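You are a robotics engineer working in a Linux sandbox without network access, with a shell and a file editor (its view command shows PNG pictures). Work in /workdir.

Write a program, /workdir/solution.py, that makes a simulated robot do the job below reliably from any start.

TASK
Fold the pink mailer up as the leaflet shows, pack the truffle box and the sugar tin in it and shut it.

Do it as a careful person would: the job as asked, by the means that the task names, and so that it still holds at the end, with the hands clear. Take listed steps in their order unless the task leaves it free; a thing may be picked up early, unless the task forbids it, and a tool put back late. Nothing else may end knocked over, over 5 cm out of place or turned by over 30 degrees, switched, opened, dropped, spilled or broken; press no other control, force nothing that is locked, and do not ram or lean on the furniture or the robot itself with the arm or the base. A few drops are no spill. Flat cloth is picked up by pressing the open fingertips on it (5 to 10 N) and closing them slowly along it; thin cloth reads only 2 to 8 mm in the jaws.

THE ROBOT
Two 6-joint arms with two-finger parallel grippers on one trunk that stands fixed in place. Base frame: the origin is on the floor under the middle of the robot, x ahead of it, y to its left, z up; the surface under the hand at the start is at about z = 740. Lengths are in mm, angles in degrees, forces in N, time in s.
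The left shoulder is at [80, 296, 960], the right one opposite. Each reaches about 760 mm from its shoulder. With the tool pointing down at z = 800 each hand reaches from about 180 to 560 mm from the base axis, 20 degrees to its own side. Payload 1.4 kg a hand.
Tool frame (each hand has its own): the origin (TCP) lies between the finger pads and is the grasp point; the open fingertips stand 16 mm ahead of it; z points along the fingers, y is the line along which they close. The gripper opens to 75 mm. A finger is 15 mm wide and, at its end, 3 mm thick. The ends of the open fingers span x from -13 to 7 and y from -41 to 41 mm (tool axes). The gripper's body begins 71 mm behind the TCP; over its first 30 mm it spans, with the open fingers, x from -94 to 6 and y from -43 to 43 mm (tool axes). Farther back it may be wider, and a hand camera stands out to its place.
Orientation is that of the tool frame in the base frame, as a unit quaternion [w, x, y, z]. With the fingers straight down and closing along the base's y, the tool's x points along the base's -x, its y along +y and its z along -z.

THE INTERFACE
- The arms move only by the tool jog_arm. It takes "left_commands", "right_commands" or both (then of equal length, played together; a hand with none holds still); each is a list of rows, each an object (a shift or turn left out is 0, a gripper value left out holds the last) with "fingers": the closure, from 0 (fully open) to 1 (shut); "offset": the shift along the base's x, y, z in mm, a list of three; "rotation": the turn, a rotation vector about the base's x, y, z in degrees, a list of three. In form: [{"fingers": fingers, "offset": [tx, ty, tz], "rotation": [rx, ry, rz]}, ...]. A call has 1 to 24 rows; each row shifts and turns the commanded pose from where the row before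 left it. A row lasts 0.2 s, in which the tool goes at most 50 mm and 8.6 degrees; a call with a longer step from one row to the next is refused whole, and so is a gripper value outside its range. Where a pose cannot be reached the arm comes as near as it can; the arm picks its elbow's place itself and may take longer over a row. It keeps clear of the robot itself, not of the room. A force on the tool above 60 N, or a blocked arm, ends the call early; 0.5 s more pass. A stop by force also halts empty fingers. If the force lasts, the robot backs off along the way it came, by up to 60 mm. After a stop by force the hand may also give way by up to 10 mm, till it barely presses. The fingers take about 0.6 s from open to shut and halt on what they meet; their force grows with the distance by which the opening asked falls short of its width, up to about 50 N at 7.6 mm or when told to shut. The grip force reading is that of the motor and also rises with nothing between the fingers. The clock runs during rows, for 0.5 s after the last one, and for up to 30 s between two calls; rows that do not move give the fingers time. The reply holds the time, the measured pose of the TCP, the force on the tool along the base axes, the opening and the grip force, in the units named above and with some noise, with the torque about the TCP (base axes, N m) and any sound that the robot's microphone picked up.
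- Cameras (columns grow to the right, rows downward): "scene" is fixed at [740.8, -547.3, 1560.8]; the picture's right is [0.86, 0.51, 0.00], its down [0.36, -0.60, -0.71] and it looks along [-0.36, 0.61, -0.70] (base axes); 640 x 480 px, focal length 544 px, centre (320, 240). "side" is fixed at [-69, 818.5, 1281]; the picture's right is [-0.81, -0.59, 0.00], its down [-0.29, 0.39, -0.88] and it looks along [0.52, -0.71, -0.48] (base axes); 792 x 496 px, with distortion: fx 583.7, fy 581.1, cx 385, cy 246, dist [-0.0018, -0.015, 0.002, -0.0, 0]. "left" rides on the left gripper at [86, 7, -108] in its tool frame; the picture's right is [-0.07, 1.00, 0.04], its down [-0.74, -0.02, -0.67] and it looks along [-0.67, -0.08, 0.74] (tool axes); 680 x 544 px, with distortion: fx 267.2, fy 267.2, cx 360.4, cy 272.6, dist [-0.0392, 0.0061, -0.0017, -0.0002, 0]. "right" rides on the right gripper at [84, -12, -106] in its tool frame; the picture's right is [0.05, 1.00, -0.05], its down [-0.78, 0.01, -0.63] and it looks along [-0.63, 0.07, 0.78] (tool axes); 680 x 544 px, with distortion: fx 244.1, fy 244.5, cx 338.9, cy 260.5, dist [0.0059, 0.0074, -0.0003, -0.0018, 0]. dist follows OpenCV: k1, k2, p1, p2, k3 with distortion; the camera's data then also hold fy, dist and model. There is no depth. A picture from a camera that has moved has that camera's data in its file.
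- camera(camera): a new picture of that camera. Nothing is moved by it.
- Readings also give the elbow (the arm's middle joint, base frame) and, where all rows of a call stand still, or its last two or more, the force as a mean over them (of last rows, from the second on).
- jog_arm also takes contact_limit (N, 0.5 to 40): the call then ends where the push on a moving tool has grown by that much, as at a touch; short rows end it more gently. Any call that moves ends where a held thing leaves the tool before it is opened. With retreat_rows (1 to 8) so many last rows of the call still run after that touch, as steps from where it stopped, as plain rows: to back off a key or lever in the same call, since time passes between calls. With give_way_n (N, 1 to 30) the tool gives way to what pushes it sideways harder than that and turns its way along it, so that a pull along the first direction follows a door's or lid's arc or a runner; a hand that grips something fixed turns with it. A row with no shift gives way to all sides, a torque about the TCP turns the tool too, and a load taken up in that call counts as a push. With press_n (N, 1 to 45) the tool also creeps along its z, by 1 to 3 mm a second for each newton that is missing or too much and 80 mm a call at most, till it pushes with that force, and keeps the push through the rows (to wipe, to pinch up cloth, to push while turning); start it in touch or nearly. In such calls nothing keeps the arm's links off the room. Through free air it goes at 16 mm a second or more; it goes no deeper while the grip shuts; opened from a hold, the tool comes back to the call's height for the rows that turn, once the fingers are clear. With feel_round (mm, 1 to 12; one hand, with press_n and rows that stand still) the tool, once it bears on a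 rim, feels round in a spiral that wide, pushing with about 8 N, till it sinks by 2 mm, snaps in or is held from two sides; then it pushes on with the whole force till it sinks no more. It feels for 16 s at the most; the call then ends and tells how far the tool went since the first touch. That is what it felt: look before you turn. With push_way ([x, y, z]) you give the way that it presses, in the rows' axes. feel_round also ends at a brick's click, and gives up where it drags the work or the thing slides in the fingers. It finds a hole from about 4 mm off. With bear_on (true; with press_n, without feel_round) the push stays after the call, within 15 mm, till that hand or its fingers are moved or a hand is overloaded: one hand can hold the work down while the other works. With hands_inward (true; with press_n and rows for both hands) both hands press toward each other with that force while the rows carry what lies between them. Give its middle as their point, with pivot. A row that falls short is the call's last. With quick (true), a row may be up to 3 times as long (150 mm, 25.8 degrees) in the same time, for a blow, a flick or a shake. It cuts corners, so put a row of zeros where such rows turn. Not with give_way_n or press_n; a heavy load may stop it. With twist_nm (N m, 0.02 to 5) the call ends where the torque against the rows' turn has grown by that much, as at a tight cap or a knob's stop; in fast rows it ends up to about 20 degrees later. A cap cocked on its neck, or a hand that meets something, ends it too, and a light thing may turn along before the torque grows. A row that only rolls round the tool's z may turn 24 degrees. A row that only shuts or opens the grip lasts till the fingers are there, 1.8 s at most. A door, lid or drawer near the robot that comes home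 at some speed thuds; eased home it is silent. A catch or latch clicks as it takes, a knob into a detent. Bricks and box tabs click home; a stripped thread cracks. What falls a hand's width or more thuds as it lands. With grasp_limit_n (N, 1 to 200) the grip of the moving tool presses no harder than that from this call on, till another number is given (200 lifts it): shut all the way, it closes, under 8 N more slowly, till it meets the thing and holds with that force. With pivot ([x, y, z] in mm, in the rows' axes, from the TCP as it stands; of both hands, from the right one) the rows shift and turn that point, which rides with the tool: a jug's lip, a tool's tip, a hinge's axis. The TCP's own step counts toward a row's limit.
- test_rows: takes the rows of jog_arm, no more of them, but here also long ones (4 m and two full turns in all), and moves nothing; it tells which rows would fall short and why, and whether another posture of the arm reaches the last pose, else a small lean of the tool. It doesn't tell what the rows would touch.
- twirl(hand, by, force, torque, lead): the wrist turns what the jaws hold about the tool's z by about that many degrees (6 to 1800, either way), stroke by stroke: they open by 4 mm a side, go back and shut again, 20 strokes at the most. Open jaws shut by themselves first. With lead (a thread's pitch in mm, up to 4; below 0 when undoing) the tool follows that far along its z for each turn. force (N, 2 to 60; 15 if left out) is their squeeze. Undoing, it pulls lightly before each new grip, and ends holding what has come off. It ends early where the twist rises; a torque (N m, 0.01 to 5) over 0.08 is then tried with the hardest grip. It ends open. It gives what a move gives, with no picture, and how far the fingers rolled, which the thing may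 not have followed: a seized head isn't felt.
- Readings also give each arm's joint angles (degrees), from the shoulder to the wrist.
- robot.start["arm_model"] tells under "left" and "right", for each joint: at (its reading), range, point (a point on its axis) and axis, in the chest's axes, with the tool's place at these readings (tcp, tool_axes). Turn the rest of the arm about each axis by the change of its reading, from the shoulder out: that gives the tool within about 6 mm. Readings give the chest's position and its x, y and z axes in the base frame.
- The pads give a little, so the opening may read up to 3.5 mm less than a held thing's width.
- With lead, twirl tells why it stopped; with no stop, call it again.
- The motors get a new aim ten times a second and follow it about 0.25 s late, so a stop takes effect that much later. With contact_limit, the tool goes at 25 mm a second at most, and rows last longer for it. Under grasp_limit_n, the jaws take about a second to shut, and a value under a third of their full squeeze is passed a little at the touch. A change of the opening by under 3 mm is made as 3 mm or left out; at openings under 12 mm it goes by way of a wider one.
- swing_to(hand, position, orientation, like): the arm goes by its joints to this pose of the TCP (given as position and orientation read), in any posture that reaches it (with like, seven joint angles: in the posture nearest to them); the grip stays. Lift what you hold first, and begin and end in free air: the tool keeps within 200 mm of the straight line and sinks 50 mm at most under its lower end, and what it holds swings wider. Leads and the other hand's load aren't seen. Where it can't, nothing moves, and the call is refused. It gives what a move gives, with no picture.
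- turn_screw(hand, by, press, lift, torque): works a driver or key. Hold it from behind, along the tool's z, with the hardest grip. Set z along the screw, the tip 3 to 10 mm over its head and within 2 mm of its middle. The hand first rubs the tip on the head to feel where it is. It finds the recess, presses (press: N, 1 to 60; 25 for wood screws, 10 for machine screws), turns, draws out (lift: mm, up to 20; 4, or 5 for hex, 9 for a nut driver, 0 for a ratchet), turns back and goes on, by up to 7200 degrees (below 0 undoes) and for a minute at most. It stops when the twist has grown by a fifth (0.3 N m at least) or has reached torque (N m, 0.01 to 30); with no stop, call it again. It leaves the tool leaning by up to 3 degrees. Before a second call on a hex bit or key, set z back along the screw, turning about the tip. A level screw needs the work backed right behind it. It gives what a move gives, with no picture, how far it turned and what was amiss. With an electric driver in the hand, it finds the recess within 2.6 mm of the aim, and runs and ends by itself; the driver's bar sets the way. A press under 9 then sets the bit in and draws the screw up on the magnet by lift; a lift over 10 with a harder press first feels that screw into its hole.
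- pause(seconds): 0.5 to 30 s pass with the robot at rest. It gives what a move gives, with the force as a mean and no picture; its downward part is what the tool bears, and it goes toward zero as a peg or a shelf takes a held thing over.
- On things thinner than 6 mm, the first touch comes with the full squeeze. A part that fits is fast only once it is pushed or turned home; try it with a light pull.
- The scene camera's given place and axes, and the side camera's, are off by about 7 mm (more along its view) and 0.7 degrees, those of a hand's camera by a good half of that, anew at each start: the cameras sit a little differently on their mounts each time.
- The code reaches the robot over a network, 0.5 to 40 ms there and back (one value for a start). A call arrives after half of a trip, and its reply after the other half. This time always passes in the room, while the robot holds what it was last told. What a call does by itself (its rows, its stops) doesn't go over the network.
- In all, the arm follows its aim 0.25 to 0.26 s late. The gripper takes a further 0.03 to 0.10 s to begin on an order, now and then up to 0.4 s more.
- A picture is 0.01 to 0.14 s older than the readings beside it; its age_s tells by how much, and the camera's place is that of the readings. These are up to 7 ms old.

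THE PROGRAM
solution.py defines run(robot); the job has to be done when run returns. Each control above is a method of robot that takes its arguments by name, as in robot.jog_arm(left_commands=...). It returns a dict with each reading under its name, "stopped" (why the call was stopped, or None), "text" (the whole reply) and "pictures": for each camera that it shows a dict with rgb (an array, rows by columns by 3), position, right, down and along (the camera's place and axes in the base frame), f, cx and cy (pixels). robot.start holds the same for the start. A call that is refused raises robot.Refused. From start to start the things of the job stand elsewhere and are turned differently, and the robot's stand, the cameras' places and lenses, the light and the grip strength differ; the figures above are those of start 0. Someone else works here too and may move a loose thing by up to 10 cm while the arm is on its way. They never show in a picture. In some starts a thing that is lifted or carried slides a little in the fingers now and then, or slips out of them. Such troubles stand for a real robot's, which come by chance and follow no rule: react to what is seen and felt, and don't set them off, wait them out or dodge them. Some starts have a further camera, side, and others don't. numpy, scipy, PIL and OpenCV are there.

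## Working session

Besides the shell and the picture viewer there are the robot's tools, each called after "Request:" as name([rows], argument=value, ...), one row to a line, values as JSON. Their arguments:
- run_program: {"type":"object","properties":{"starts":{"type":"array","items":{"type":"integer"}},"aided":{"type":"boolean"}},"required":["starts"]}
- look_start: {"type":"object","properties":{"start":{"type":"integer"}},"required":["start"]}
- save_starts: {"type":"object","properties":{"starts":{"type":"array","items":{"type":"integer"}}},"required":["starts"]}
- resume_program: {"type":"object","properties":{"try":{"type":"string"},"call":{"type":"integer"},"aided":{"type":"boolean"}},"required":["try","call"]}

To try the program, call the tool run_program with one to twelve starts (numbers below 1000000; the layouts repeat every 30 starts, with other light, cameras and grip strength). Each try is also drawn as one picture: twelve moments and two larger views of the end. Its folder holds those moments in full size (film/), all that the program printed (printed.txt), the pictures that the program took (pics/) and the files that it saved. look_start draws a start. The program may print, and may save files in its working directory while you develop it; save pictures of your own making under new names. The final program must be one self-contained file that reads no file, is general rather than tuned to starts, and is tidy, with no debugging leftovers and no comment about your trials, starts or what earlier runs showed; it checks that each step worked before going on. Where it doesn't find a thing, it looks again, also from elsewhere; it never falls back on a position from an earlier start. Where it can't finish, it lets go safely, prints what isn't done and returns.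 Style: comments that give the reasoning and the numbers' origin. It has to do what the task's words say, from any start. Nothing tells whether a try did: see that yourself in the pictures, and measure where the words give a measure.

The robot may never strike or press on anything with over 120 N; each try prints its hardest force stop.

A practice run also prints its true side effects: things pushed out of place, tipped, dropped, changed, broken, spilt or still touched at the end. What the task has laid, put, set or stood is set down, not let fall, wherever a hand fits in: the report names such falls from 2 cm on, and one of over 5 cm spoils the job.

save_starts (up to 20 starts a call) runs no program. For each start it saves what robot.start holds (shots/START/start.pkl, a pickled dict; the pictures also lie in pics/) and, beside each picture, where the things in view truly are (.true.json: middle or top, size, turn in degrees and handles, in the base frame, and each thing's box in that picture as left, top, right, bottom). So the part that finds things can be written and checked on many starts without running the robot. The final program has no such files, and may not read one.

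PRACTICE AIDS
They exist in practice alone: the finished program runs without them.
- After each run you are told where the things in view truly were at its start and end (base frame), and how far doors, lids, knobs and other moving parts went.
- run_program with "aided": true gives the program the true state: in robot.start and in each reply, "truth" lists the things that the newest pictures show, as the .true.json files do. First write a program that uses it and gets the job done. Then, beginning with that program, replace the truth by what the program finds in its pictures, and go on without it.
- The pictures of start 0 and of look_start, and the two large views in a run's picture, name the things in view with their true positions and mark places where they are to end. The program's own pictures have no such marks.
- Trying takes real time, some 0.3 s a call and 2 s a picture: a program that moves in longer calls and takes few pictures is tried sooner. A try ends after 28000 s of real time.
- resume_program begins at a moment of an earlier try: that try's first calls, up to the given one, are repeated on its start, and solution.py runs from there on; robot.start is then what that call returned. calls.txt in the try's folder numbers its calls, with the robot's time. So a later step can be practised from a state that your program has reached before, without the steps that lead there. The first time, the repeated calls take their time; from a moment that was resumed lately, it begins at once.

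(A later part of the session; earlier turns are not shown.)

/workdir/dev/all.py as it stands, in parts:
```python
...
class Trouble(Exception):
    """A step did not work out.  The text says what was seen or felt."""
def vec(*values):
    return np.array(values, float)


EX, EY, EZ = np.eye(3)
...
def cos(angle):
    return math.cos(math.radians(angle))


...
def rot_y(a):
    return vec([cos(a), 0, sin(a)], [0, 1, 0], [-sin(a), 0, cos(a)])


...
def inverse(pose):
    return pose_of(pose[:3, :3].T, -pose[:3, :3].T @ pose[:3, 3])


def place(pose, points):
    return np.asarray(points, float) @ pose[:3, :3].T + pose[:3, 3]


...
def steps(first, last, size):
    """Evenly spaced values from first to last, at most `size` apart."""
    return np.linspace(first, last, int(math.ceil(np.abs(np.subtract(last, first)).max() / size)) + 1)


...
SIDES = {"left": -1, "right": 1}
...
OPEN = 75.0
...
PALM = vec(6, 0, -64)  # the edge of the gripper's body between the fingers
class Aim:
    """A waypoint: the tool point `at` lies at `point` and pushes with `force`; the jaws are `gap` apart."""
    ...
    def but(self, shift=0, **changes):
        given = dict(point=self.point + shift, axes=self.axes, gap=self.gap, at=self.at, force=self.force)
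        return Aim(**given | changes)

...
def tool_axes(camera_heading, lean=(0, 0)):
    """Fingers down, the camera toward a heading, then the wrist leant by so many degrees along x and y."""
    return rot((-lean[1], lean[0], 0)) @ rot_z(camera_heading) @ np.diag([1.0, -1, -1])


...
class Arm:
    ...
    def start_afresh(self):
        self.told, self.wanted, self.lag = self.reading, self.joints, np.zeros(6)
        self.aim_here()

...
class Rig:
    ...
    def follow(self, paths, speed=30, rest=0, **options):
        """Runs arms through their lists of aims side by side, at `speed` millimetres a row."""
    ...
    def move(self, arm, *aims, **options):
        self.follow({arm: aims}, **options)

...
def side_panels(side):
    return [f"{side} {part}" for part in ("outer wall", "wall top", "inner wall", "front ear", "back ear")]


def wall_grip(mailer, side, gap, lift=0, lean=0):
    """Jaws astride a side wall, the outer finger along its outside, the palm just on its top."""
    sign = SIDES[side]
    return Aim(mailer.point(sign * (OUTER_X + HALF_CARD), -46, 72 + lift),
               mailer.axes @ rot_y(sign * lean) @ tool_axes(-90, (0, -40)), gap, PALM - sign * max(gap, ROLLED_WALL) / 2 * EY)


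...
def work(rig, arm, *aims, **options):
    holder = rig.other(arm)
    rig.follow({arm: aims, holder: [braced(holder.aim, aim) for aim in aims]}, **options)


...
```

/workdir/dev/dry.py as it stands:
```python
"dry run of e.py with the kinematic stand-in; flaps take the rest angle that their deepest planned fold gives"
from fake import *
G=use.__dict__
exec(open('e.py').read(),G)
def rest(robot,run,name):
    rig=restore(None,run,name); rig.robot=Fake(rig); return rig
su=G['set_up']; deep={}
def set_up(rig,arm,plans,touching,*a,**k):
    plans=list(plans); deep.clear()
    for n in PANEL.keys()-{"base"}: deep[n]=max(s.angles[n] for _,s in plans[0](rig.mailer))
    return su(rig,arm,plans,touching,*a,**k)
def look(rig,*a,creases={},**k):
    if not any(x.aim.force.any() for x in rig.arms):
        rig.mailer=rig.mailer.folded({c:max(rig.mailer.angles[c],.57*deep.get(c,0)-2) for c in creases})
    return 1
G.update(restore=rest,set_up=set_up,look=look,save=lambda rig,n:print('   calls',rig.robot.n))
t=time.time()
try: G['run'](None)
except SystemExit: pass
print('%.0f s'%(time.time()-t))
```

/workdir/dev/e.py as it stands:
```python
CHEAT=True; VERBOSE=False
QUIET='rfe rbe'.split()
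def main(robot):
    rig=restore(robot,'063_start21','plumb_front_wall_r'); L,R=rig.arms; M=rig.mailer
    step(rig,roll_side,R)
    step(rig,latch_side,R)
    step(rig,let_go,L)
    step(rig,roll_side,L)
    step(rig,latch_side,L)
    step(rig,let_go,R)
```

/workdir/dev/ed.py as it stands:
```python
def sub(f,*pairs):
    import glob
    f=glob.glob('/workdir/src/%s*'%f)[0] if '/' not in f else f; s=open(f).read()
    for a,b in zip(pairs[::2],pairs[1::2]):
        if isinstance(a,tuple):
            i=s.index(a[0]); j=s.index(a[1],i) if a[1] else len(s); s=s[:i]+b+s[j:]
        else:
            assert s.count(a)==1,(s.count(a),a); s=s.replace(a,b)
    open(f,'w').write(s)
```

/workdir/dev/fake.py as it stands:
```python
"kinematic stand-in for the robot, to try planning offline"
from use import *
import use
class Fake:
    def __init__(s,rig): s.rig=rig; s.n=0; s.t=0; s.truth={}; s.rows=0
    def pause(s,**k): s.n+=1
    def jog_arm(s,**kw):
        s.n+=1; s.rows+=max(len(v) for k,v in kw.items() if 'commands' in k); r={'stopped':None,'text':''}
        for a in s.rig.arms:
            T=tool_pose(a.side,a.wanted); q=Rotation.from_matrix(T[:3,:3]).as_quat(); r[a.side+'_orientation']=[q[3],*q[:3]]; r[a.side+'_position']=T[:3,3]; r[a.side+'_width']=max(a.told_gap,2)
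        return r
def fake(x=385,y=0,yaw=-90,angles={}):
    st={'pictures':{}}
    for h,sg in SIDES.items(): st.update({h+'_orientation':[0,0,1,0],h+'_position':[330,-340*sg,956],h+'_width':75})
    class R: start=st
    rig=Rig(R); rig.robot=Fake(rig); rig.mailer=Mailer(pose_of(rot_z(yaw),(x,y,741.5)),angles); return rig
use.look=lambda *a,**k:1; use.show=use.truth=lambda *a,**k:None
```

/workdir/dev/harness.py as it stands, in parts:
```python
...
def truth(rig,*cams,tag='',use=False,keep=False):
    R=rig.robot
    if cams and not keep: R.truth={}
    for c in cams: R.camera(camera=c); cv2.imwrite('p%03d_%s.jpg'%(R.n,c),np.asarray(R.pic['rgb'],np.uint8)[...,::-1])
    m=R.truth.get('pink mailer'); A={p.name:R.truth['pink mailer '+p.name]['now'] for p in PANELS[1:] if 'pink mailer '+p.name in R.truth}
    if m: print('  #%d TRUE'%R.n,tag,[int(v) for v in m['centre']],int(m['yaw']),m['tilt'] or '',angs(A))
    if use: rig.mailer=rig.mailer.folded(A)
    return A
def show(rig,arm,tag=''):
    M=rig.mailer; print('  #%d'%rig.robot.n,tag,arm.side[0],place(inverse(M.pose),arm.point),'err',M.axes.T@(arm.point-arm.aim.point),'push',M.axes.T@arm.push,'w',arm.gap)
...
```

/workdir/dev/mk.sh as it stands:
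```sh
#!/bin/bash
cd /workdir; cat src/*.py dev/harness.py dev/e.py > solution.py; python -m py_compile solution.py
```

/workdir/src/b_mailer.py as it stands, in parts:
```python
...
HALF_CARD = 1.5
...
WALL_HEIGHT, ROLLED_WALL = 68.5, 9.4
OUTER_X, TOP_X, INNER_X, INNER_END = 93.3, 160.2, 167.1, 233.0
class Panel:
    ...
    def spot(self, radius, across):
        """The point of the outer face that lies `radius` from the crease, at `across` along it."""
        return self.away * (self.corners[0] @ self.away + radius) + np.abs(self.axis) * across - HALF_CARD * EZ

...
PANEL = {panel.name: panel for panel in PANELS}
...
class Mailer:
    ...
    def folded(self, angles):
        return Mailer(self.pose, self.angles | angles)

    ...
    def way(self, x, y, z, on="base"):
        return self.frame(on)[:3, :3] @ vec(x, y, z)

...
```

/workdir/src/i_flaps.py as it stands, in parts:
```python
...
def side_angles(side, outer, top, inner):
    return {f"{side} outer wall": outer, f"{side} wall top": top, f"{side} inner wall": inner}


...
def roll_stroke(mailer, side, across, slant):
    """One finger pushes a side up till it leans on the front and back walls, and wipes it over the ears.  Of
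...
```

```bash
cd /workdir/runs; tail -22 046_start21/printed.txt | cut -c1-150; sed -n '/^def roll_stroke/,/^# ---- dev/p' 046_start21/solution.py; sed -n '/^def main/,$p' 046_start21/solution.py
```

```text
  #204 TRUE  [384, 36, 746] -84  bw=92 row=68 rwt=5 riw=55 rlw=-2
  #205  r [44.6 19.8 86.1] err [-3.1  5.8  8. ] push [-0.9 -0.4 -2.8] w 75.0
  #206 TRUE  [384, 36, 746] -84  bw=92 l=-4 row=80 rwt=9 riw=81 rlw=-3
  #207  r [54.6 20.9 51.2] err [0.3 6.9 9.1] push [-2.2  2.3 -9.9] w 44.6
  #208 TRUE  [384, 36, 746] -84  bw=92 row=86 rwt=4 riw=121 rlw=-2
  #209  r [83.2 16.8 26.6] err [-1.9  2.8  3.9] push [-0.2  0.6 -7.5] w 13.4
  #210 TRUE  [384, 36, 746] -84  bw=91 row=90 rwt=45 riw=128 rlw=-3
  #211 TRUE  [384, 36, 746] -84  bw=91 row=90 rwt=45 riw=127 rlw=-3
CK roll_side_r call 211 t 402
   stopped in row 2 (right hand): the held thing left the tool; the commanded pose is now the measured one [-0.3, 0.3, 0.4] [1.6, 2.2, 0.3]
   stopped in row 2 (right hand): the held thing left the tool; the commanded pose is now the measured one [0.9, -1.1, -0.1] [0.7, -1.1, -0.2]
  #214  r [85.6 11.5 14.9] err [ 0.4 -2.5  0.3] push [ -0.1   1.2 -10.1] w 10.4
  #215 TRUE  [383, 36, 747] -85  bw=91 row=90 rwt=58 riw=120 rlw=-2
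  #216  r [85.  12.9 15.7] err [-0.2 -1.1  5. ] push [ -0.7   3.  -17.4] w 10.3
  #217 TRUE  [383, 36, 747] -85  bw=91 row=90 rwt=59 riw=119 rlw=-2
  #218  r [85.1 10.  14.2] err [-0.1 -4.   3.5] push [ -0.9   3.7 -22.4] w 10.1
  #219 TRUE  [383, 36, 747] -85  fw=82 bw=91 row=90 rwt=63 riw=116
  #220  r [87.6  9.4 10.2] err [ 2.5 -4.6 -0.5] push [ -0.5   2.1 -23.8] w 10.1
  #221 TRUE  [383, 36, 747] -85  fw=82 bw=91 row=90 rwt=65 riw=114
  #222  r [93.2 12.2 12.9] err [ 2.2 -4.7 -0.4] push [ -0.4   1.9 -23.4] w 8.5
  #223 TRUE  [383, 36, 747] -85  fw=82 bw=91 row=90 rwt=65 riw=115
  #225 TRUE  [383, 36, 747] -85  fw=82 bw=91 row=90 rwt=65 riw=115
def roll_stroke(mailer, side, across, slant):
    """One finger pushes a side up till it leans on the front and back walls, and tips the inner wall over the
    ears.  With the other finger behind the outer wall it then rolls the inner wall down."""
    parent, top, name = side_angles(side, 0, 0, 0)
    sign, first, bent = SIDES[side], mailer.angles[parent], mailer.angles[top] + mailer.angles[name]

    def stage(outer, fold, off=(0, 0)):
        at_top = np.interp(fold, (bent, 150, 180), (mailer.angles[top], 45, 75))
        state = mailer.folded(side_angles(side, outer, at_top, fold - at_top))
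        radius, lean = np.interp(fold, (60, 120), (42, 46)), np.interp(outer + fold, (90, 190, 270), (25, 28, 0))
        point = state.point(*PANEL[name].spot(radius + off[0], across) - off[1] * EZ, on=name)
        behind = OUTER_X + HALF_CARD + np.interp(fold, (80, 100, 130), (25, 0, 2))
        gap = min(OPEN, (behind - sign * place(inverse(mailer.pose), point)[0]) / cos(lean)) if fold > 75 else OPEN
        push = crease_torque(mailer, name, fold) / radius * np.interp(fold, (100, 140), (1, 0))
        drag = crease_torque(mailer, parent, outer) / 100 * np.interp(fold, (80, 110), (1, 0))
        force = state.way(*(push * EZ + drag * PANEL[name].away), on=name) - np.interp(fold, (80, 140), (0, 6)) * EZ
        return Aim(point, mailer.axes @ rot_y(sign * lean) @ tool_axes(-90, (0, -slant)), gap, (6, sign * gap / 2, 16), force), state

    return [stage(first, bent, (50, 18)), stage(first, bent, (0, 18)),
            *(stage(*angles) for angles in steps((first, bent), (90, max(bent, 70)), 6)),
            *(stage(90, fold) for fold in steps(max(bent, 70) + 8, 180, 8))]


def roll_side(rig, arm):
    walls = side_angles(arm.side, 90, 90, 90)
    plans = (partial(roll_stroke, side=arm.side, across=across, slant=slant) for across in (20, 14) for slant in (45, 42))
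    aims = set_up(rig, arm, plans, [*walls, f"{arm.side} front ear", f"{arm.side} back ear"])
    work(rig, arm, *aims, speed=16)
    rig.mailer = rig.mailer.folded(walls)
# ---- development harness (not part of the final program) ----
def main(robot):
    global CHUNK
    rig=restore(robot,'042_start21','raise_back_wall_l'); L,R=rig.arms
    def rep(): show(rig,R); truth(rig,'right')
    arm=L
    crease = rig.mailer.point(-90 * -arm.sign, WALL_Y - 15, 0)
    upright = Aim(crease, arm.pose[:3, :3], 0, place(inverse(arm.pose), crease), -15 * EZ)
    rig.move(arm, upright.carried(motion(np.r_[0, 0, 0, rig.mailer.way(-5, 0, 0)], rig.mailer.point(0, WALL_Y, 0))))
    show(rig, arm); truth(rig,'scene',use=True)
    CHUNK=6; step(rig,roll_side,R); assert norm(R.point-R.aim.point)<25
    a=R.aim; M=rig.mailer
    for f,dz in((9,8),(13,12),(17,12),(21,12)):
        b=a.but(-dz*EZ,force=-f*EZ)
        rig.move(R,b,speed=10); rep()
    rig.move(R,b.but(point=place(b.pose,TIP),at=TIP,gap=0),rest=2); rep()
    truth(rig,'left','scene')
```

```bash
cd /workdir/runs; sed -n '/^def roll_stroke/,/^def roll_side/p' 047_start21/solution.py; grep -A14 "== roll" 047_start21/printed.txt | cut -c1-120
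```

```text
def roll_stroke(mailer, side, across, slant):
    """One finger pushes a side up till it leans on the front and back walls, and wipes it over the ears.  Of
    the two creases there, the one that gives first takes the whole bend; a push close above them makes that
    the lower one.  With the other finger behind the outer wall the hand then rolls the inner wall down."""
    walls = outer, top, name = list(side_angles(side, 0, 0, 0))
    sign, first = SIDES[side], vec(*(mailer.angles[wall] for wall in walls))

    def stage(angles, off=(0, 0)):
        state, fold = mailer.folded(side_angles(side, *angles)), angles[1] + angles[2]
        radius, lean = np.interp(fold, (50, 130, 160), (20, 36, 46)), np.interp(sum(angles), (80, 190, 270), (35, 28, 0))
        point = state.point(*PANEL[name].spot(radius + off[0], across) - off[1] * EZ, on=name)
        behind = OUTER_X + HALF_CARD + np.interp(fold, (80, 100, 130), (25, 0, 2))
        gap = min(OPEN, (behind - sign * place(inverse(mailer.pose), point)[0]) / cos(lean)) if fold > 75 else OPEN
        push = np.interp(angles[1] - first[1], (0, 12, 45, 90), (0, 125, 125, 100)) / (radius + 5) * np.interp(fold, (130, 160), (1, 0))
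        drag = push * np.interp(fold, (100, 130), (0.5, 0))
        force = state.way(*(push * EZ + drag * PANEL[name].away), on=name) - np.interp(fold, (100, 150), (0, 6)) * EZ
        return Aim(point, mailer.axes @ rot_y(sign * lean) @ tool_axes(-90, (0, -slant)), gap, (6, sign * gap / 2, 16), force), state

    corners = [first, vec(90, first[1] + 5, first[2] + 8), vec(90, 20, first[2] + 16), vec(90, 92, first[2] + 12), vec(90, 90, 90)]
    return [stage(first, (70, 18)), stage(first, (0, 18)), stage(first),
            *(stage(angles) for leg in zip(corners, corners[1:]) for angles in steps(*leg, 8)[1:])]


def roll_side(rig, arm):
== roll_side_r
   {'side': 'right', 'across': 20, 'slant': 42} [-88.   16.8] [ 0.1  6.1 -7.9]
  #199  r [132.8  19.5  83.6] err [-0.5 -0.5  0.7] push [-0.6  0.2 -0.5] w 75.0
  #200 TRUE  [384, 36, 746] -84  bw=87 row=62 rwt=3 riw=26
  #201  r [76.7 17.6 91.7] err [-3.1 -2.4  2.3] push [-2.3  0.8 -1.7] w 74.9
  #202 TRUE  [384, 36, 747] -84  bw=87 row=90 rwt=9 riw=39
  #203  r [57.  15.1 81.7] err [-7.7 -4.9  2.3] push [-1.   0.1 -3.2] w 62.9
  #204 TRUE  [384, 36, 746] -84  bw=87 row=90 rwt=17 riw=64
  #205  r [61.5 12.6 51.8] err [ 5.1 -7.4 -9.5] push [ 0.2 -0.7 -2. ] w 42.1
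  #206 TRUE  [384, 36, 746] -84  bw=87 row=90 rwt=16 riw=116
  #207  r [64.2 13.2 31.7] err [ 4.9 -6.8 -7.6] push [ 1.3  0.4 -5.4] w 39.4
  #208 TRUE  [384, 36, 746] -84  fw=80 bw=87 row=90 rwt=18 riw=130
   stopped in row 4 (right hand): the held thing left the tool; the commanded pose is now the measured one [-0.5, -0.1, 
  #210  r [75.4 11.7 15.2] err [ 1.7 -8.3 -7.3] push [ 0.2  0.5 -4.9] w 22.0
  #211 TRUE  [385, 36, 746] -84  fw=81 bw=87 row=90 rwt=43 riw=123
```

```bash
cd /workdir/dev; cp ../src/i_flaps.py i_flaps_small_radius.py
python - <<'EOF'
from ed import sub
sub('i_',('def roll_stroke',None),'''def roll_stroke(mailer, side, across, slant):
    """One finger pushes a side up till it leans on the front and back walls, and wipes it over the ears.
    With the other finger behind the outer wall the hand then rolls the inner wall down."""
    walls = list(side_angles(side, 0, 0, 0))
    sign, first, panel = SIDES[side], vec(*(mailer.angles[wall] for wall in walls)), PANEL[walls[2]]

    def stage(angles, off=(0, 0)):
        state, fold = mailer.folded(side_angles(side, *angles)), angles[1] + angles[2]
        # Far from the creases the push would fold them before the outer wall is up.
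        radius, lean = np.interp(fold, (50, 130, 160), (22, 38, 52)), np.interp(sum(angles), (80, 190, 255), (35, 28, 0))
        late = np.clip((fold - 70) / 70, 0, 1)
        point = state.point(*panel.spot(radius + off[0], across + (6 - across) * late) - off[1] * EZ, on=panel.name)
        behind = OUTER_X + HALF_CARD + np.interp(fold, (80, 100, 130), (25, 0, 2))
        gap = min(OPEN, (behind - sign * place(inverse(mailer.pose), point)[0]) / cos(lean)) if fold > 75 else OPEN
        push = np.interp(angles[1] - first[1], (0, 12), (0, 125)) / (radius + 5) * np.interp(fold, (110, 140), (1, 0))
        force = state.way(*push * (EZ + 0.4 * panel.away), on=panel.name) - 2 * late * EZ
        axes = mailer.axes @ rot_y(sign * lean) @ tool_axes(-90, (0, -slant - (40 - slant) * late))
        return Aim(point, axes, gap, (6, sign * gap / 2, 16), force), state

    corners = [first, vec(90, first[1] + 6, first[2] + 12), vec(90, 16, 66), vec(90, 16, 130), vec(90, 55, 125)]
    return [stage(first, (70, 18)), stage(first, (0, 18)), stage(first),
            *(stage(angles) for leg in zip(corners, corners[1:]) for angles in steps(*leg, 8)[1:])]


def roll_side(rig, arm):
    plans = (partial(roll_stroke, side=arm.side, across=across, slant=slant) for across in (20, 14) for slant in (42, 45))
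    aims = set_up(rig, arm, plans, side_panels(arm.side), wall_holds)
    work(rig, arm, *aims, aims[-1].but(gap=0, at=aims[-1].at * vec(1, 0, 1) + arm.sign * ROLLED_WALL / 2 * EY), speed=16, rest=2)
    show(rig, arm); truth(rig, arm.side)
    rig.mailer = rig.mailer.folded(side_angles(arm.side, 90, 90, 90))


def latch_side(rig, arm):
    """The palm presses the rolled wall down till both tabs click home.  The top moves inward as it goes
    down, so the outer finger has to leave the wall, while the inner one keeps the tabs over their slots."""
    palm, heard = wall_grip(rig.mailer, arm.side, 0), rig.clicks
    palm = palm.but(point=place(palm.pose, PALM), at=PALM)
    leant = palm.but(axes=wall_grip(rig.mailer, arm.side, 0, 0, -7).axes, gap=17)
    rig.move(arm, palm.but(force=-6 * EZ), palm.but(force=-14 * EZ), grasp_limit_n=5)
    show(rig, arm); truth(rig, arm.side)
    for force in (16, 22, 27, 32):
        rig.move(arm, leant.but(force=rig.mailer.way(-arm.sign * force / 10, 0, -force)))
        show(rig, arm); truth(rig, arm.side)
        if rig.clicks >= heard + 2:
            break
    free = palm.but(gap=44)
    rig.move(arm, leant, free, free, free.but(10 * EZ), free.but(70 * EZ - 30 * free.axes[:, 2]), grasp_limit_n=200)
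''')
sub('e_',"""                for arm in paths:
                    arm.start_afresh()
                if "left the tool" not in stopped:
                    raise Trouble(f"a move ended early: {stopped}")
                # Card that gives way between the jaws also counts as a thing lost.
                done = first + int(re.search(r"row (\\d+)", stopped)[1]) - 1
                return self.follow({arm: [row[arm] for row in rows[done:]] for arm in paths}, speed, **options)
""","""                holding = {arm: [arm.aim] for arm in self.arms if arm.aim.force.any()}
                for arm in self.arms:
                    arm.start_afresh()
                if "left the tool" not in stopped:
                    raise Trouble(f"a move ended early: {stopped}")
                # Card that gives way between the jaws also counts as a thing lost.
                done = first + int(re.search(r"row (\\d+)", stopped)[1]) - 1
                return self.follow(holding | {arm: [row[arm] for row in rows[done:]] for arm in paths}, speed, **options)
""")
EOF
sed -i 's/    step(rig,let_go,L)/    assert rig.clicks; step(rig,let_go,L)/; s/^QUIET=.*/QUIET="rfe rbe lfe lbe".split()/' e.py
python dry.py; ./mk.sh
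```

```text
== roll_side_r
   room 3
   ('0', '-9 l lbe f(4,5)') [-86.9  18.2] [ 0.  6. -8.]
   {'side': 'right', 'across': 20, 'slant': 42} [-86.9  18.2] [ 0.  6. -8.]
   calls 4
== latch_side_r
   calls 10
FAIL AssertionError() []
1 s
```

Request:
resume_program(try="063_start21", call=268, aided=true)

```text
start 21: the program crashed; ended at 548 s after 19 calls; force stops 0; side effects: gift left back ear is still touched; picture: runs/066_start21/film.png
truly, at the start (base frame, mm): pink mailer middle [382.0, 38.0, 747.0], turned -86.0 degrees; truffle box middle [544.0, 301.0, 755.0], turned 23.0 degrees; pink mailer inside top [386.0, 38.0, 748.0], turned -86.0 degrees; sugar tin middle [346.0, -356.0, 754.0], turned 160.0 degrees; pink mailer right front ear middle [300.0, -85.0, 747.0], turned to -0.0 degrees (shut 90.0, open 0.0); pink mailer right wall top middle [394.0, -126.0, 746.0], turned to 0.0 degrees (shut 90.0, open 0.0); pink mailer right outer wall middle [392.0, -89.0, 747.0], turned to -0.0 degrees (shut 90.0, open 0.0); pink mailer right inner wall middle [397.0, -162.0, 746.0], turned to 0.0 degrees (shut 90.0, open 0.0); copper post middle [259.0, 445.0, 776.0], turned 49.0 degrees; copper post middle [250.0, 502.0, 776.0], turned -23.0 degrees; copper post middle [292.0, 380.0, 776.0], turned -50.0 degrees; pink mailer front wall middle [290.0, 30.0, 747.0], turned to 0.0 degrees (shut 90.0, open 0.0); copper post middle [254.0, 605.0, 776.0], turned -49.0 degrees; pink mailer right back ear middle [482.0, -71.0, 747.0], turned to -0.0 degrees (shut 90.0, open 0.0); pink mailer back wall middle [474.0, 45.0, 747.0], turned to 0.0 degrees (shut 90.0, open 0.0); napkin holder middle [477.0, 493.0, 760.0], turned -79.0 degrees
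truly, at the end (base frame, mm): pink mailer middle [381.0, 38.0, 746.0], turned -86.0 degrees; truffle box middle [544.0, 301.0, 755.0], turned 23.0 degrees; sugar tin middle [346.0, -356.0, 754.0], turned 160.0 degrees; pink mailer left back ear middle [409.0, 130.0, 781.0], turned to 90.5 degrees (shut 90.0, open 0.0); pink mailer left outer wall middle [372.0, 153.0, 772.0], turned to 49.0 degrees (shut 90.0, open 0.0); pink mailer left front ear middle [340.0, 126.0, 780.0], turned to 87.7 degrees (shut 90.0, open 0.0); pink mailer left wall top middle [370.0, 177.0, 800.0], turned to 4.2 degrees (shut 90.0, open 0.0); pink mailer right inner wall middle [389.0, -65.0, 816.0], turned to 72.1 degrees (shut 90.0, open 0.0); pink mailer left inner wall middle [369.0, 185.0, 835.0], turned to 25.9 degrees (shut 90.0, open 0.0); pink mailer right wall top middle [391.0, -96.0, 803.0], turned to 39.1 degrees (shut 90.0, open 0.0); pink mailer right front ear middle [354.0, -55.0, 780.0], turned to 88.3 degrees (shut 90.0, open 0.0); pink mailer right lid wing middle [457.0, -63.0, 871.0], turned to 0.6 degrees (shut 90.0, open 0.0); pink mailer left lid wing middle [441.0, 150.0, 871.0], turned to 0.2 degrees (shut 90.0, open 0.0); pink mailer right outer wall middle [390.0, -76.0, 773.0], turned to 51.8 degrees (shut 90.0, open 0.0); pink mailer right back ear middle [423.0, -50.0, 781.0], turned to 88.2 degrees (shut 90.0, open 0.0); pink mailer back wall middle [442.0, 43.0, 780.0], turned to 85.8 degrees (shut 90.0, open 0.0)
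truly, parts that move: pink mailer right front ear turns from 90 (shut) to 0 (open) degrees: -0 at the start, -0 to 92.1 on the way, 88.3 at the end; pink mailer right wall top turns from 90 (shut) to 0 (open) degrees: 0 at the start, 0 to 70.7 on the way, 39.1 at the end; pink mailer right outer wall turns from 90 (shut) to 0 (open) degrees: -0 at the start, -0 to 90.5 on the way, 51.8 at the end; pink mailer right inner wall turns from 90 (shut) to 0 (open) degrees: 0 at the start, 0 to 125.2 on the way, 72.1 at the end; pink mailer front wall turns from 90 (shut) to 0 (open) degrees: 0 at the start, 0 to 87 on the way, 87 at the end; pink mailer right back ear turns from 90 (shut) to 0 (open) degrees: -0 at the start, -0 to 101.1 on the way, 88.2 at the end; pink mailer back wall turns from 90 (shut) to 0 (open) degrees: 0 at the start, 0 to 85.8 on the way, 85.8 at the end; pink mailer left back ear turns from 90 (shut) to 0 (open) degrees: 90.4 at the start, 90.3 to 90.5 on the way, 90.5 at the end
== roll_side_r
   room 3
   ('0', '-9 l lbe f(4,5)') [-86.9  18.2] [ 0.  6. -8.]
   {'side': 'right', 'across': 20, 'slant': 42} [-86.9  18.2] [ 0.  6. -8.]
  #273  r [86.   8.7 28. ] err [-0.2  2.7  9.1] push [-1.5  3.1 -8.5] w 8.4
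  #274 TRUE  [381, 38, 746] -85  bw=86 low=49 lwt=4 liw=26 row=90 rwt=54 riw=125
  #275 TRUE  [381, 38, 746] -85  bw=86 low=49 lwt=4 liw=26 row=90 rwt=54 riw=125
CK roll_side_r call 275 t 541
== latch_side_r
  #276  r [ 89.3 -42.9  74.5] err [-0.8  3.1  2.5] push [ -0.6  -1.1 -15. ] w 9.6
  #277 TRUE  [381, 38, 746] -85  fw=87 bw=86 low=49 lwt=4 liw=26 row=90 rwt=58 riw=121
  #278  r [ 82.8 -43.7  72.9] err [-7.3  2.3  0.9] push [  0.4  -1.6 -14.1] w 18.4
  #279 TRUE  [381, 38, 746] -85  fw=87 bw=86 low=49 lwt=4 liw=26 row=90 rwt=71 riw=103
  #280  r [ 82.3 -43.6  73.5] err [-7.8  2.4  1.5] push [ -0.7  -0.8 -21.1] w 18.6
  #281 TRUE  [381, 38, 746] -85  fw=87 bw=86 low=49 lwt=4 liw=26 row=90 rwt=71 riw=103
  #282  r [ 83.1 -45.2  72.7] err [-7.   0.8  0.7] push [ -1.4  -0.6 -26.3] w 18.7
  #283 TRUE  [381, 38, 746] -85  fw=87 bw=86 low=49 lwt=4 liw=26 row=90 rwt=71 riw=103
  #284  r [ 84.2 -45.2  69.4] err [-5.9  0.8 -2.6] push [ -1.9  -1.5 -29.3] w 18.6
  #285 TRUE  [381, 38, 746] -85  fw=87 bw=86 low=49 lwt=4 liw=26 row=90 rwt=71 riw=103
  #287 TRUE  [381, 38, 746] -86  fw=87 bw=86 low=49 lwt=4 liw=26 row=52 rwt=39 riw=72
CK latch_side_r call 287 t 548
FAIL AssertionError() []
```

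```bash
cd /workdir/dev; python - <<'EOF'
from ed import sub
sub('i_',('    for force in (16, 22, 27, 32)','        if rig.clicks >='),'''    for force in (18, 24, 30):
        press = leant.but(force=rig.mailer.way(-arm.sign * force / 10, 0, -force))
        rig.move(arm, press, rest=1)
        show(rig, arm); truth(rig, arm.side)
        rig.move(arm, leant.but(force=-8 * EZ), leant.but(gap=0, force=-8 * EZ), rest=4, grasp_limit_n=10)
        show(rig, arm); truth(rig, arm.side)
        rig.move(arm, press.but(gap=0))
        show(rig, arm); truth(rig, arm.side)
''',"gap=17)","gap=14)")
EOF
sed -i 's/063_start21.,.plumb_front_wall_r/066_start21'"'"','"'"'roll_side_r/; /step(rig,roll_side,R)/d' e.py; cat e.py; ./mk.sh
```

```text
CHEAT=True; VERBOSE=False
QUIET="rfe rbe lfe lbe".split()
def main(robot):
    rig=restore(robot,'066_start21','roll_side_r'); L,R=rig.arms; M=rig.mailer
    step(rig,latch_side,R)
    assert rig.clicks; step(rig,let_go,L)
    step(rig,roll_side,L)
    step(rig,latch_side,L)
    step(rig,let_go,R)
```

Request:
resume_program(try="066_start21", call=275, aided=true)

```text
start 21: the program crashed; ended at 558 s after 22 calls; force stops 0; side effects: gift left back ear is still touched; picture: runs/067_start21/film.png
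truly, at the start (base frame, mm): pink mailer middle [382.0, 38.0, 747.0], turned -86.0 degrees; truffle box middle [544.0, 301.0, 755.0], turned 23.0 degrees; pink mailer inside top [386.0, 38.0, 748.0], turned -86.0 degrees; sugar tin middle [346.0, -356.0, 754.0], turned 160.0 degrees; pink mailer right front ear middle [300.0, -85.0, 747.0], turned to -0.0 degrees (shut 90.0, open 0.0); pink mailer right wall top middle [394.0, -126.0, 746.0], turned to 0.0 degrees (shut 90.0, open 0.0); pink mailer right outer wall middle [392.0, -89.0, 747.0], turned to -0.0 degrees (shut 90.0, open 0.0); pink mailer right inner wall middle [397.0, -162.0, 746.0], turned to 0.0 degrees (shut 90.0, open 0.0); copper post middle [259.0, 445.0, 776.0], turned 49.0 degrees; copper post middle [250.0, 502.0, 776.0], turned -23.0 degrees; copper post middle [292.0, 380.0, 776.0], turned -50.0 degrees; pink mailer front wall middle [290.0, 30.0, 747.0], turned to 0.0 degrees (shut 90.0, open 0.0); copper post middle [254.0, 605.0, 776.0], turned -49.0 degrees; pink mailer right back ear middle [482.0, -71.0, 747.0], turned to -0.0 degrees (shut 90.0, open 0.0); pink mailer back wall middle [474.0, 45.0, 747.0], turned to 0.0 degrees (shut 90.0, open 0.0); napkin holder middle [477.0, 493.0, 760.0], turned -79.0 degrees
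truly, at the end (base frame, mm): pink mailer middle [381.0, 38.0, 746.0], turned -86.0 degrees; truffle box middle [544.0, 301.0, 755.0], turned 23.0 degrees; sugar tin middle [346.0, -356.0, 754.0], turned 160.0 degrees; pink mailer left back ear middle [409.0, 131.0, 780.0], turned to 90.6 degrees (shut 90.0, open 0.0); pink mailer left outer wall middle [372.0, 154.0, 772.0], turned to 48.8 degrees (shut 90.0, open 0.0); pink mailer left front ear middle [339.0, 127.0, 780.0], turned to 87.6 degrees (shut 90.0, open 0.0); pink mailer left wall top middle [370.0, 178.0, 800.0], turned to 4.2 degrees (shut 90.0, open 0.0); pink mailer right inner wall middle [389.0, -64.0, 815.0], turned to 72.1 degrees (shut 90.0, open 0.0); pink mailer left inner wall middle [369.0, 186.0, 835.0], turned to 25.9 degrees (shut 90.0, open 0.0); pink mailer right wall top middle [391.0, -96.0, 803.0], turned to 39.6 degrees (shut 90.0, open 0.0); pink mailer right front ear middle [353.0, -55.0, 780.0], turned to 88.3 degrees (shut 90.0, open 0.0); pink mailer right lid wing middle [457.0, -63.0, 871.0], turned to 0.6 degrees (shut 90.0, open 0.0); pink mailer left lid wing middle [441.0, 150.0, 871.0], turned to 0.2 degrees (shut 90.0, open 0.0); pink mailer right outer wall middle [390.0, -75.0, 773.0], turned to 51.7 degrees (shut 90.0, open 0.0); pink mailer right back ear middle [423.0, -49.0, 780.0], turned to 88.4 degrees (shut 90.0, open 0.0); pink mailer back wall middle [442.0, 43.0, 780.0], turned to 85.9 degrees (shut 90.0, open 0.0)
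truly, parts that move: pink mailer right front ear turns from 90 (shut) to 0 (open) degrees: -0 at the start, -0 to 91.6 on the way, 88.3 at the end; pink mailer right wall top turns from 90 (shut) to 0 (open) degrees: 0 at the start, 0 to 70.2 on the way, 39.6 at the end; pink mailer right outer wall turns from 90 (shut) to 0 (open) degrees: -0 at the start, -0 to 90.5 on the way, 51.7 at the end; pink mailer right inner wall turns from 90 (shut) to 0 (open) degrees: 0 at the start, 0 to 125.2 on the way, 72.1 at the end; pink mailer front wall turns from 90 (shut) to 0 (open) degrees: 0 at the start, 0 to 87 on the way, 86.7 at the end; pink mailer right back ear turns from 90 (shut) to 0 (open) degrees: -0 at the start, -0 to 101.1 on the way, 88.4 at the end; pink mailer back wall turns from 90 (shut) to 0 (open) degrees: 0 at the start, 0 to 85.9 on the way, 85.9 at the end; pink mailer left back ear turns from 90 (shut) to 0 (open) degrees: 90.4 at the start, 90.3 to 90.6 on the way, 90.6 at the end
== latch_side_r
  #276  r [ 88.3 -43.4  74.3] err [-1.8  2.6  2.3] push [ -0.4  -0.6 -15.2] w 9.6
  #277 TRUE  [381, 38, 746] -85  fw=87 bw=86 low=49 lwt=4 liw=26 row=90 rwt=58 riw=120
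  #278  r [ 83.2 -43.6  73.5] err [-6.9  2.4  1.5] push [ -0.3  -0.9 -16.9] w 15.8
  #279 TRUE  [381, 38, 746] -85  fw=87 bw=86 low=49 lwt=4 liw=26 row=90 rwt=69 riw=107
  #280  r [ 84.9 -44.1  72.6] err [-5.2  1.9  0.6] push [ 2.2 -1.9 -4.5] w 10.6
  #281 TRUE  [381, 38, 746] -85  fw=87 bw=86 low=49 lwt=4 liw=26 row=90 rwt=69 riw=111
  #282  r [ 83.4 -43.5  73.7] err [-6.7  2.5  1.7] push [  0.4  -1.4 -14.7] w 10.2
  #283 TRUE  [381, 38, 746] -85  fw=87 bw=86 low=49 lwt=4 liw=26 row=90 rwt=69 riw=111
  #284  r [ 83.3 -43.8  73.6] err [-6.8  2.2  1.6] push [ -0.5  -1.3 -20.9] w 14.3
  #285 TRUE  [381, 38, 746] -85  fw=87 bw=86 low=49 lwt=4 liw=26 row=90 rwt=70 riw=108
  #286  r [ 84.8 -43.7  72.8] err [-5.3  2.3  0.8] push [ 2.2 -2.1 -4.3] w 10.4
  #287 TRUE  [381, 38, 746] -85  fw=87 bw=86 low=49 lwt=4 liw=26 row=90 rwt=68 riw=112
  #288  r [ 83.9 -43.2  74.1] err [-6.2  2.8  2.1] push [ -0.7  -1.4 -21.1] w 10.1
  #289 TRUE  [381, 38, 746] -85  fw=87 bw=86 low=49 lwt=4 liw=26 row=90 rwt=68 riw=112
  #290  r [ 84.9 -45.2  69.6] err [-5.2  0.8 -2.4] push [ -1.   -2.5 -24.6] w 14.3
  #291 TRUE  [381, 38, 746] -85  fw=87 bw=86 low=49 lwt=4 liw=26 row=90 rwt=70 riw=107
  #292  r [ 84.6 -43.4  72.7] err [-5.5  2.6  0.7] push [ 2.6 -2.6 -3.6] w 11.5
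  #293 TRUE  [381, 38, 746] -85  fw=87 bw=86 low=49 lwt=4 liw=26 row=90 rwt=68 riw=110
  #294  r [ 85.  -45.1  70. ] err [-5.1  0.9 -2. ] push [ -1.2  -2.4 -25.2] w 11.5
  #295 TRUE  [381, 38, 746] -85  fw=87 bw=86 low=49 lwt=4 liw=26 row=90 rwt=69 riw=110
  #297 TRUE  [381, 38, 746] -86  fw=87 bw=86 low=49 lwt=4 liw=26 row=52 rwt=40 riw=72
CK latch_side_r call 297 t 558
FAIL AssertionError() []
```

```bash
cd /workdir/dev; python - <<'EOF'
from ed import sub
sub('i_',('    leant = palm','        if rig.clicks >='),'''    leant = palm.but(axes=wall_grip(rig.mailer, arm.side, 0, 0, -2).axes)
    for force in (20, 24, 28):
        press = palm.but(force=rig.mailer.way(-arm.sign * force / 7, 0, -force))
        rig.move(arm, palm.but(force=-6 * EZ), press, grasp_limit_n=5)
        show(rig, arm); truth(rig, arm.side)
        rig.move(arm, press.but(gap=28), rest=2)
        show(rig, arm); truth(rig, arm.side)
''',"""            break
    free""","""            break
        rig.move(arm, leant.but(gap=28, force=-5 * EZ), leant.but(gap=12, force=-2 * EZ), leant, rest=2, grasp_limit_n=200)
        show(rig, arm); truth(rig, arm.side)
    free""","rig.move(arm, leant, free, free,","rig.move(arm, free, free,")
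EOF
./mk.sh
```

```text
(no output)
```

Request:
resume_program(try="066_start21", call=275, aided=true)

```text
start 21: the program crashed; ended at 557 s after 20 calls; force stops 0; side effects: gift left back ear is still touched; picture: runs/068_start21/film.png
truly, at the start (base frame, mm): pink mailer middle [382.0, 38.0, 747.0], turned -86.0 degrees; truffle box middle [544.0, 301.0, 755.0], turned 23.0 degrees; pink mailer inside top [386.0, 38.0, 748.0], turned -86.0 degrees; sugar tin middle [346.0, -356.0, 754.0], turned 160.0 degrees; pink mailer right front ear middle [300.0, -85.0, 747.0], turned to -0.0 degrees (shut 90.0, open 0.0); pink mailer right wall top middle [394.0, -126.0, 746.0], turned to 0.0 degrees (shut 90.0, open 0.0); pink mailer right outer wall middle [392.0, -89.0, 747.0], turned to -0.0 degrees (shut 90.0, open 0.0); pink mailer right inner wall middle [397.0, -162.0, 746.0], turned to 0.0 degrees (shut 90.0, open 0.0); copper post middle [259.0, 445.0, 776.0], turned 49.0 degrees; copper post middle [250.0, 502.0, 776.0], turned -23.0 degrees; copper post middle [292.0, 380.0, 776.0], turned -50.0 degrees; pink mailer front wall middle [290.0, 30.0, 747.0], turned to 0.0 degrees (shut 90.0, open 0.0); copper post middle [254.0, 605.0, 776.0], turned -49.0 degrees; pink mailer right back ear middle [482.0, -71.0, 747.0], turned to -0.0 degrees (shut 90.0, open 0.0); pink mailer back wall middle [474.0, 45.0, 747.0], turned to 0.0 degrees (shut 90.0, open 0.0); napkin holder middle [477.0, 493.0, 760.0], turned -79.0 degrees
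truly, at the end (base frame, mm): pink mailer middle [381.0, 39.0, 746.0], turned -85.0 degrees; truffle box middle [544.0, 301.0, 755.0], turned 23.0 degrees; sugar tin middle [346.0, -356.0, 754.0], turned 160.0 degrees; pink mailer left back ear middle [409.0, 131.0, 780.0], turned to 90.5 degrees (shut 90.0, open 0.0); pink mailer left outer wall middle [372.0, 154.0, 772.0], turned to 48.9 degrees (shut 90.0, open 0.0); pink mailer left front ear middle [340.0, 127.0, 780.0], turned to 87.6 degrees (shut 90.0, open 0.0); pink mailer left wall top middle [370.0, 178.0, 800.0], turned to 4.2 degrees (shut 90.0, open 0.0); pink mailer right inner wall middle [389.0, -65.0, 818.0], turned to 72.0 degrees (shut 90.0, open 0.0); pink mailer left inner wall middle [369.0, 186.0, 835.0], turned to 25.9 degrees (shut 90.0, open 0.0); pink mailer right wall top middle [392.0, -96.0, 803.0], turned to 34.5 degrees (shut 90.0, open 0.0); pink mailer right front ear middle [354.0, -54.0, 780.0], turned to 88.3 degrees (shut 90.0, open 0.0); pink mailer right lid wing middle [457.0, -62.0, 871.0], turned to 0.6 degrees (shut 90.0, open 0.0); pink mailer left lid wing middle [440.0, 151.0, 871.0], turned to 0.2 degrees (shut 90.0, open 0.0); pink mailer right outer wall middle [390.0, -75.0, 773.0], turned to 51.7 degrees (shut 90.0, open 0.0); pink mailer right back ear middle [423.0, -49.0, 780.0], turned to 88.3 degrees (shut 90.0, open 0.0); pink mailer back wall middle [442.0, 44.0, 780.0], turned to 85.9 degrees (shut 90.0, open 0.0)
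truly, parts that move: pink mailer right front ear turns from 90 (shut) to 0 (open) degrees: -0 at the start, -0 to 90 on the way, 88.3 at the end; pink mailer right wall top turns from 90 (shut) to 0 (open) degrees: 0 at the start, 0 to 61.6 on the way, 34.5 at the end; pink mailer right outer wall turns from 90 (shut) to 0 (open) degrees: -0 at the start, -0 to 90.5 on the way, 51.7 at the end; pink mailer right inner wall turns from 90 (shut) to 0 (open) degrees: 0 at the start, 0 to 124.9 on the way, 72 at the end; pink mailer front wall turns from 90 (shut) to 0 (open) degrees: 0 at the start, 0 to 87 on the way, 87 at the end; pink mailer right back ear turns from 90 (shut) to 0 (open) degrees: -0 at the start, -0 to 90 on the way, 88.3 at the end; pink mailer back wall turns from 90 (shut) to 0 (open) degrees: 0 at the start, 0 to 85.9 on the way, 85.9 at the end; pink mailer left back ear turns from 90 (shut) to 0 (open) degrees: 90.4 at the start, 90.3 to 90.6 on the way, 90.5 at the end
== latch_side_r
  #276  r [ 87.9 -43.8  74.6] err [-2.2  2.2  2.6] push [ -3.2  -0.5 -21.1] w 9.6
  #277 TRUE  [381, 38, 746] -85  fw=87 bw=86 low=49 lwt=4 liw=26 row=90 rwt=59 riw=120
  #278  r [ 82.2 -43.4  75. ] err [-7.9  2.6  3. ] push [ -1.6  -0.9 -19.6] w 27.4
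  #279 TRUE  [381, 38, 746] -85  fw=87 bw=86 low=49 lwt=4 liw=26 row=89 rwt=59 riw=103
  #280  r [ 88.6 -44.9  73.2] err [-1.5  1.1  1.2] push [ 0.5 -1.3  0.2] w 8.4
  #281 TRUE  [381, 38, 747] -85  fw=87 bw=86 low=49 lwt=4 liw=26 row=90 rwt=58 riw=121
  #282  r [ 88.7 -44.3  73.7] err [-1.4  1.7  1.7] push [ -4.1  -0.5 -25.1] w 9.0
  #283 TRUE  [381, 38, 746] -85  fw=87 bw=86 low=49 lwt=4 liw=26 row=90 rwt=61 riw=119
  #284  r [ 83.6 -44.2  73.9] err [-6.5  1.8  1.9] push [ -2.3  -0.8 -23.3] w 27.8
  #285 TRUE  [381, 38, 746] -85  fw=87 bw=86 low=49 lwt=4 liw=26 row=89 rwt=60 riw=101
  #286  r [ 88.8 -44.6  73.3] err [-1.3  1.4  1.3] push [ 0.4 -1.   0.1] w 8.4
  #287 TRUE  [381, 38, 747] -85  fw=87 bw=86 low=49 lwt=4 liw=26 row=90 rwt=59 riw=120
  #288  r [ 89.1 -45.2  71.5] err [-1.   0.8 -0.5] push [ -4.4  -0.9 -28.1] w 9.0
  #289 TRUE  [381, 38, 746] -85  fw=87 bw=86 low=49 lwt=4 liw=26 row=90 rwt=61 riw=118
  #290  r [ 82.7 -43.9  73.6] err [-7.4  2.1  1.6] push [ -3.   -0.6 -27.1] w 27.8
  #291 TRUE  [381, 38, 746] -85  fw=87 bw=86 low=49 lwt=4 liw=26 row=89 rwt=62 riw=100
  #292  r [ 88.6 -45.   72.7] err [-1.5  1.   0.7] push [ 0.7 -1.4  0.6] w 8.4
  #293 TRUE  [381, 39, 747] -85  fw=87 bw=86 low=49 lwt=4 liw=26 row=90 rwt=61 riw=118
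  #295 TRUE  [381, 39, 746] -85  fw=87 bw=86 low=49 lwt=4 liw=26 row=52 rwt=34 riw=72
CK latch_side_r call 295 t 557
FAIL AssertionError() []
```

```bash
cd /workdir/dev; python - <<'EOF'
from ed import sub
sub('i_',('    leant = palm','    free = palm'),'''    leant = palm.but(axes=wall_grip(rig.mailer, arm.side, 0, 0, -7).axes, gap=19)
    for force in (18, 24, 26, 28):
        press = rig.mailer.way(-arm.sign * force / 10, 0, -force)
        rig.move(arm, palm.but(force=-6 * EZ), palm.but(force=press), grasp_limit_n=5)
        show(rig, arm); truth(rig, arm.side)
        rig.move(arm, leant.but(force=press))
        show(rig, arm); truth(rig, arm.side)
        if rig.clicks >= heard + 2:
            break
        rig.move(arm, palm.but(gap=19, force=-3 * EZ), palm.but(force=-2 * EZ), rest=3, grasp_limit_n=200)
        show(rig, arm); truth(rig, arm.side)
''')
EOF
sed -i 's/^QUIET=.*/QUIET="rfe rbe lfe lbe".split(); FMT="%s=%.1f"/' e.py; ./mk.sh
```

```text
(no output)
```

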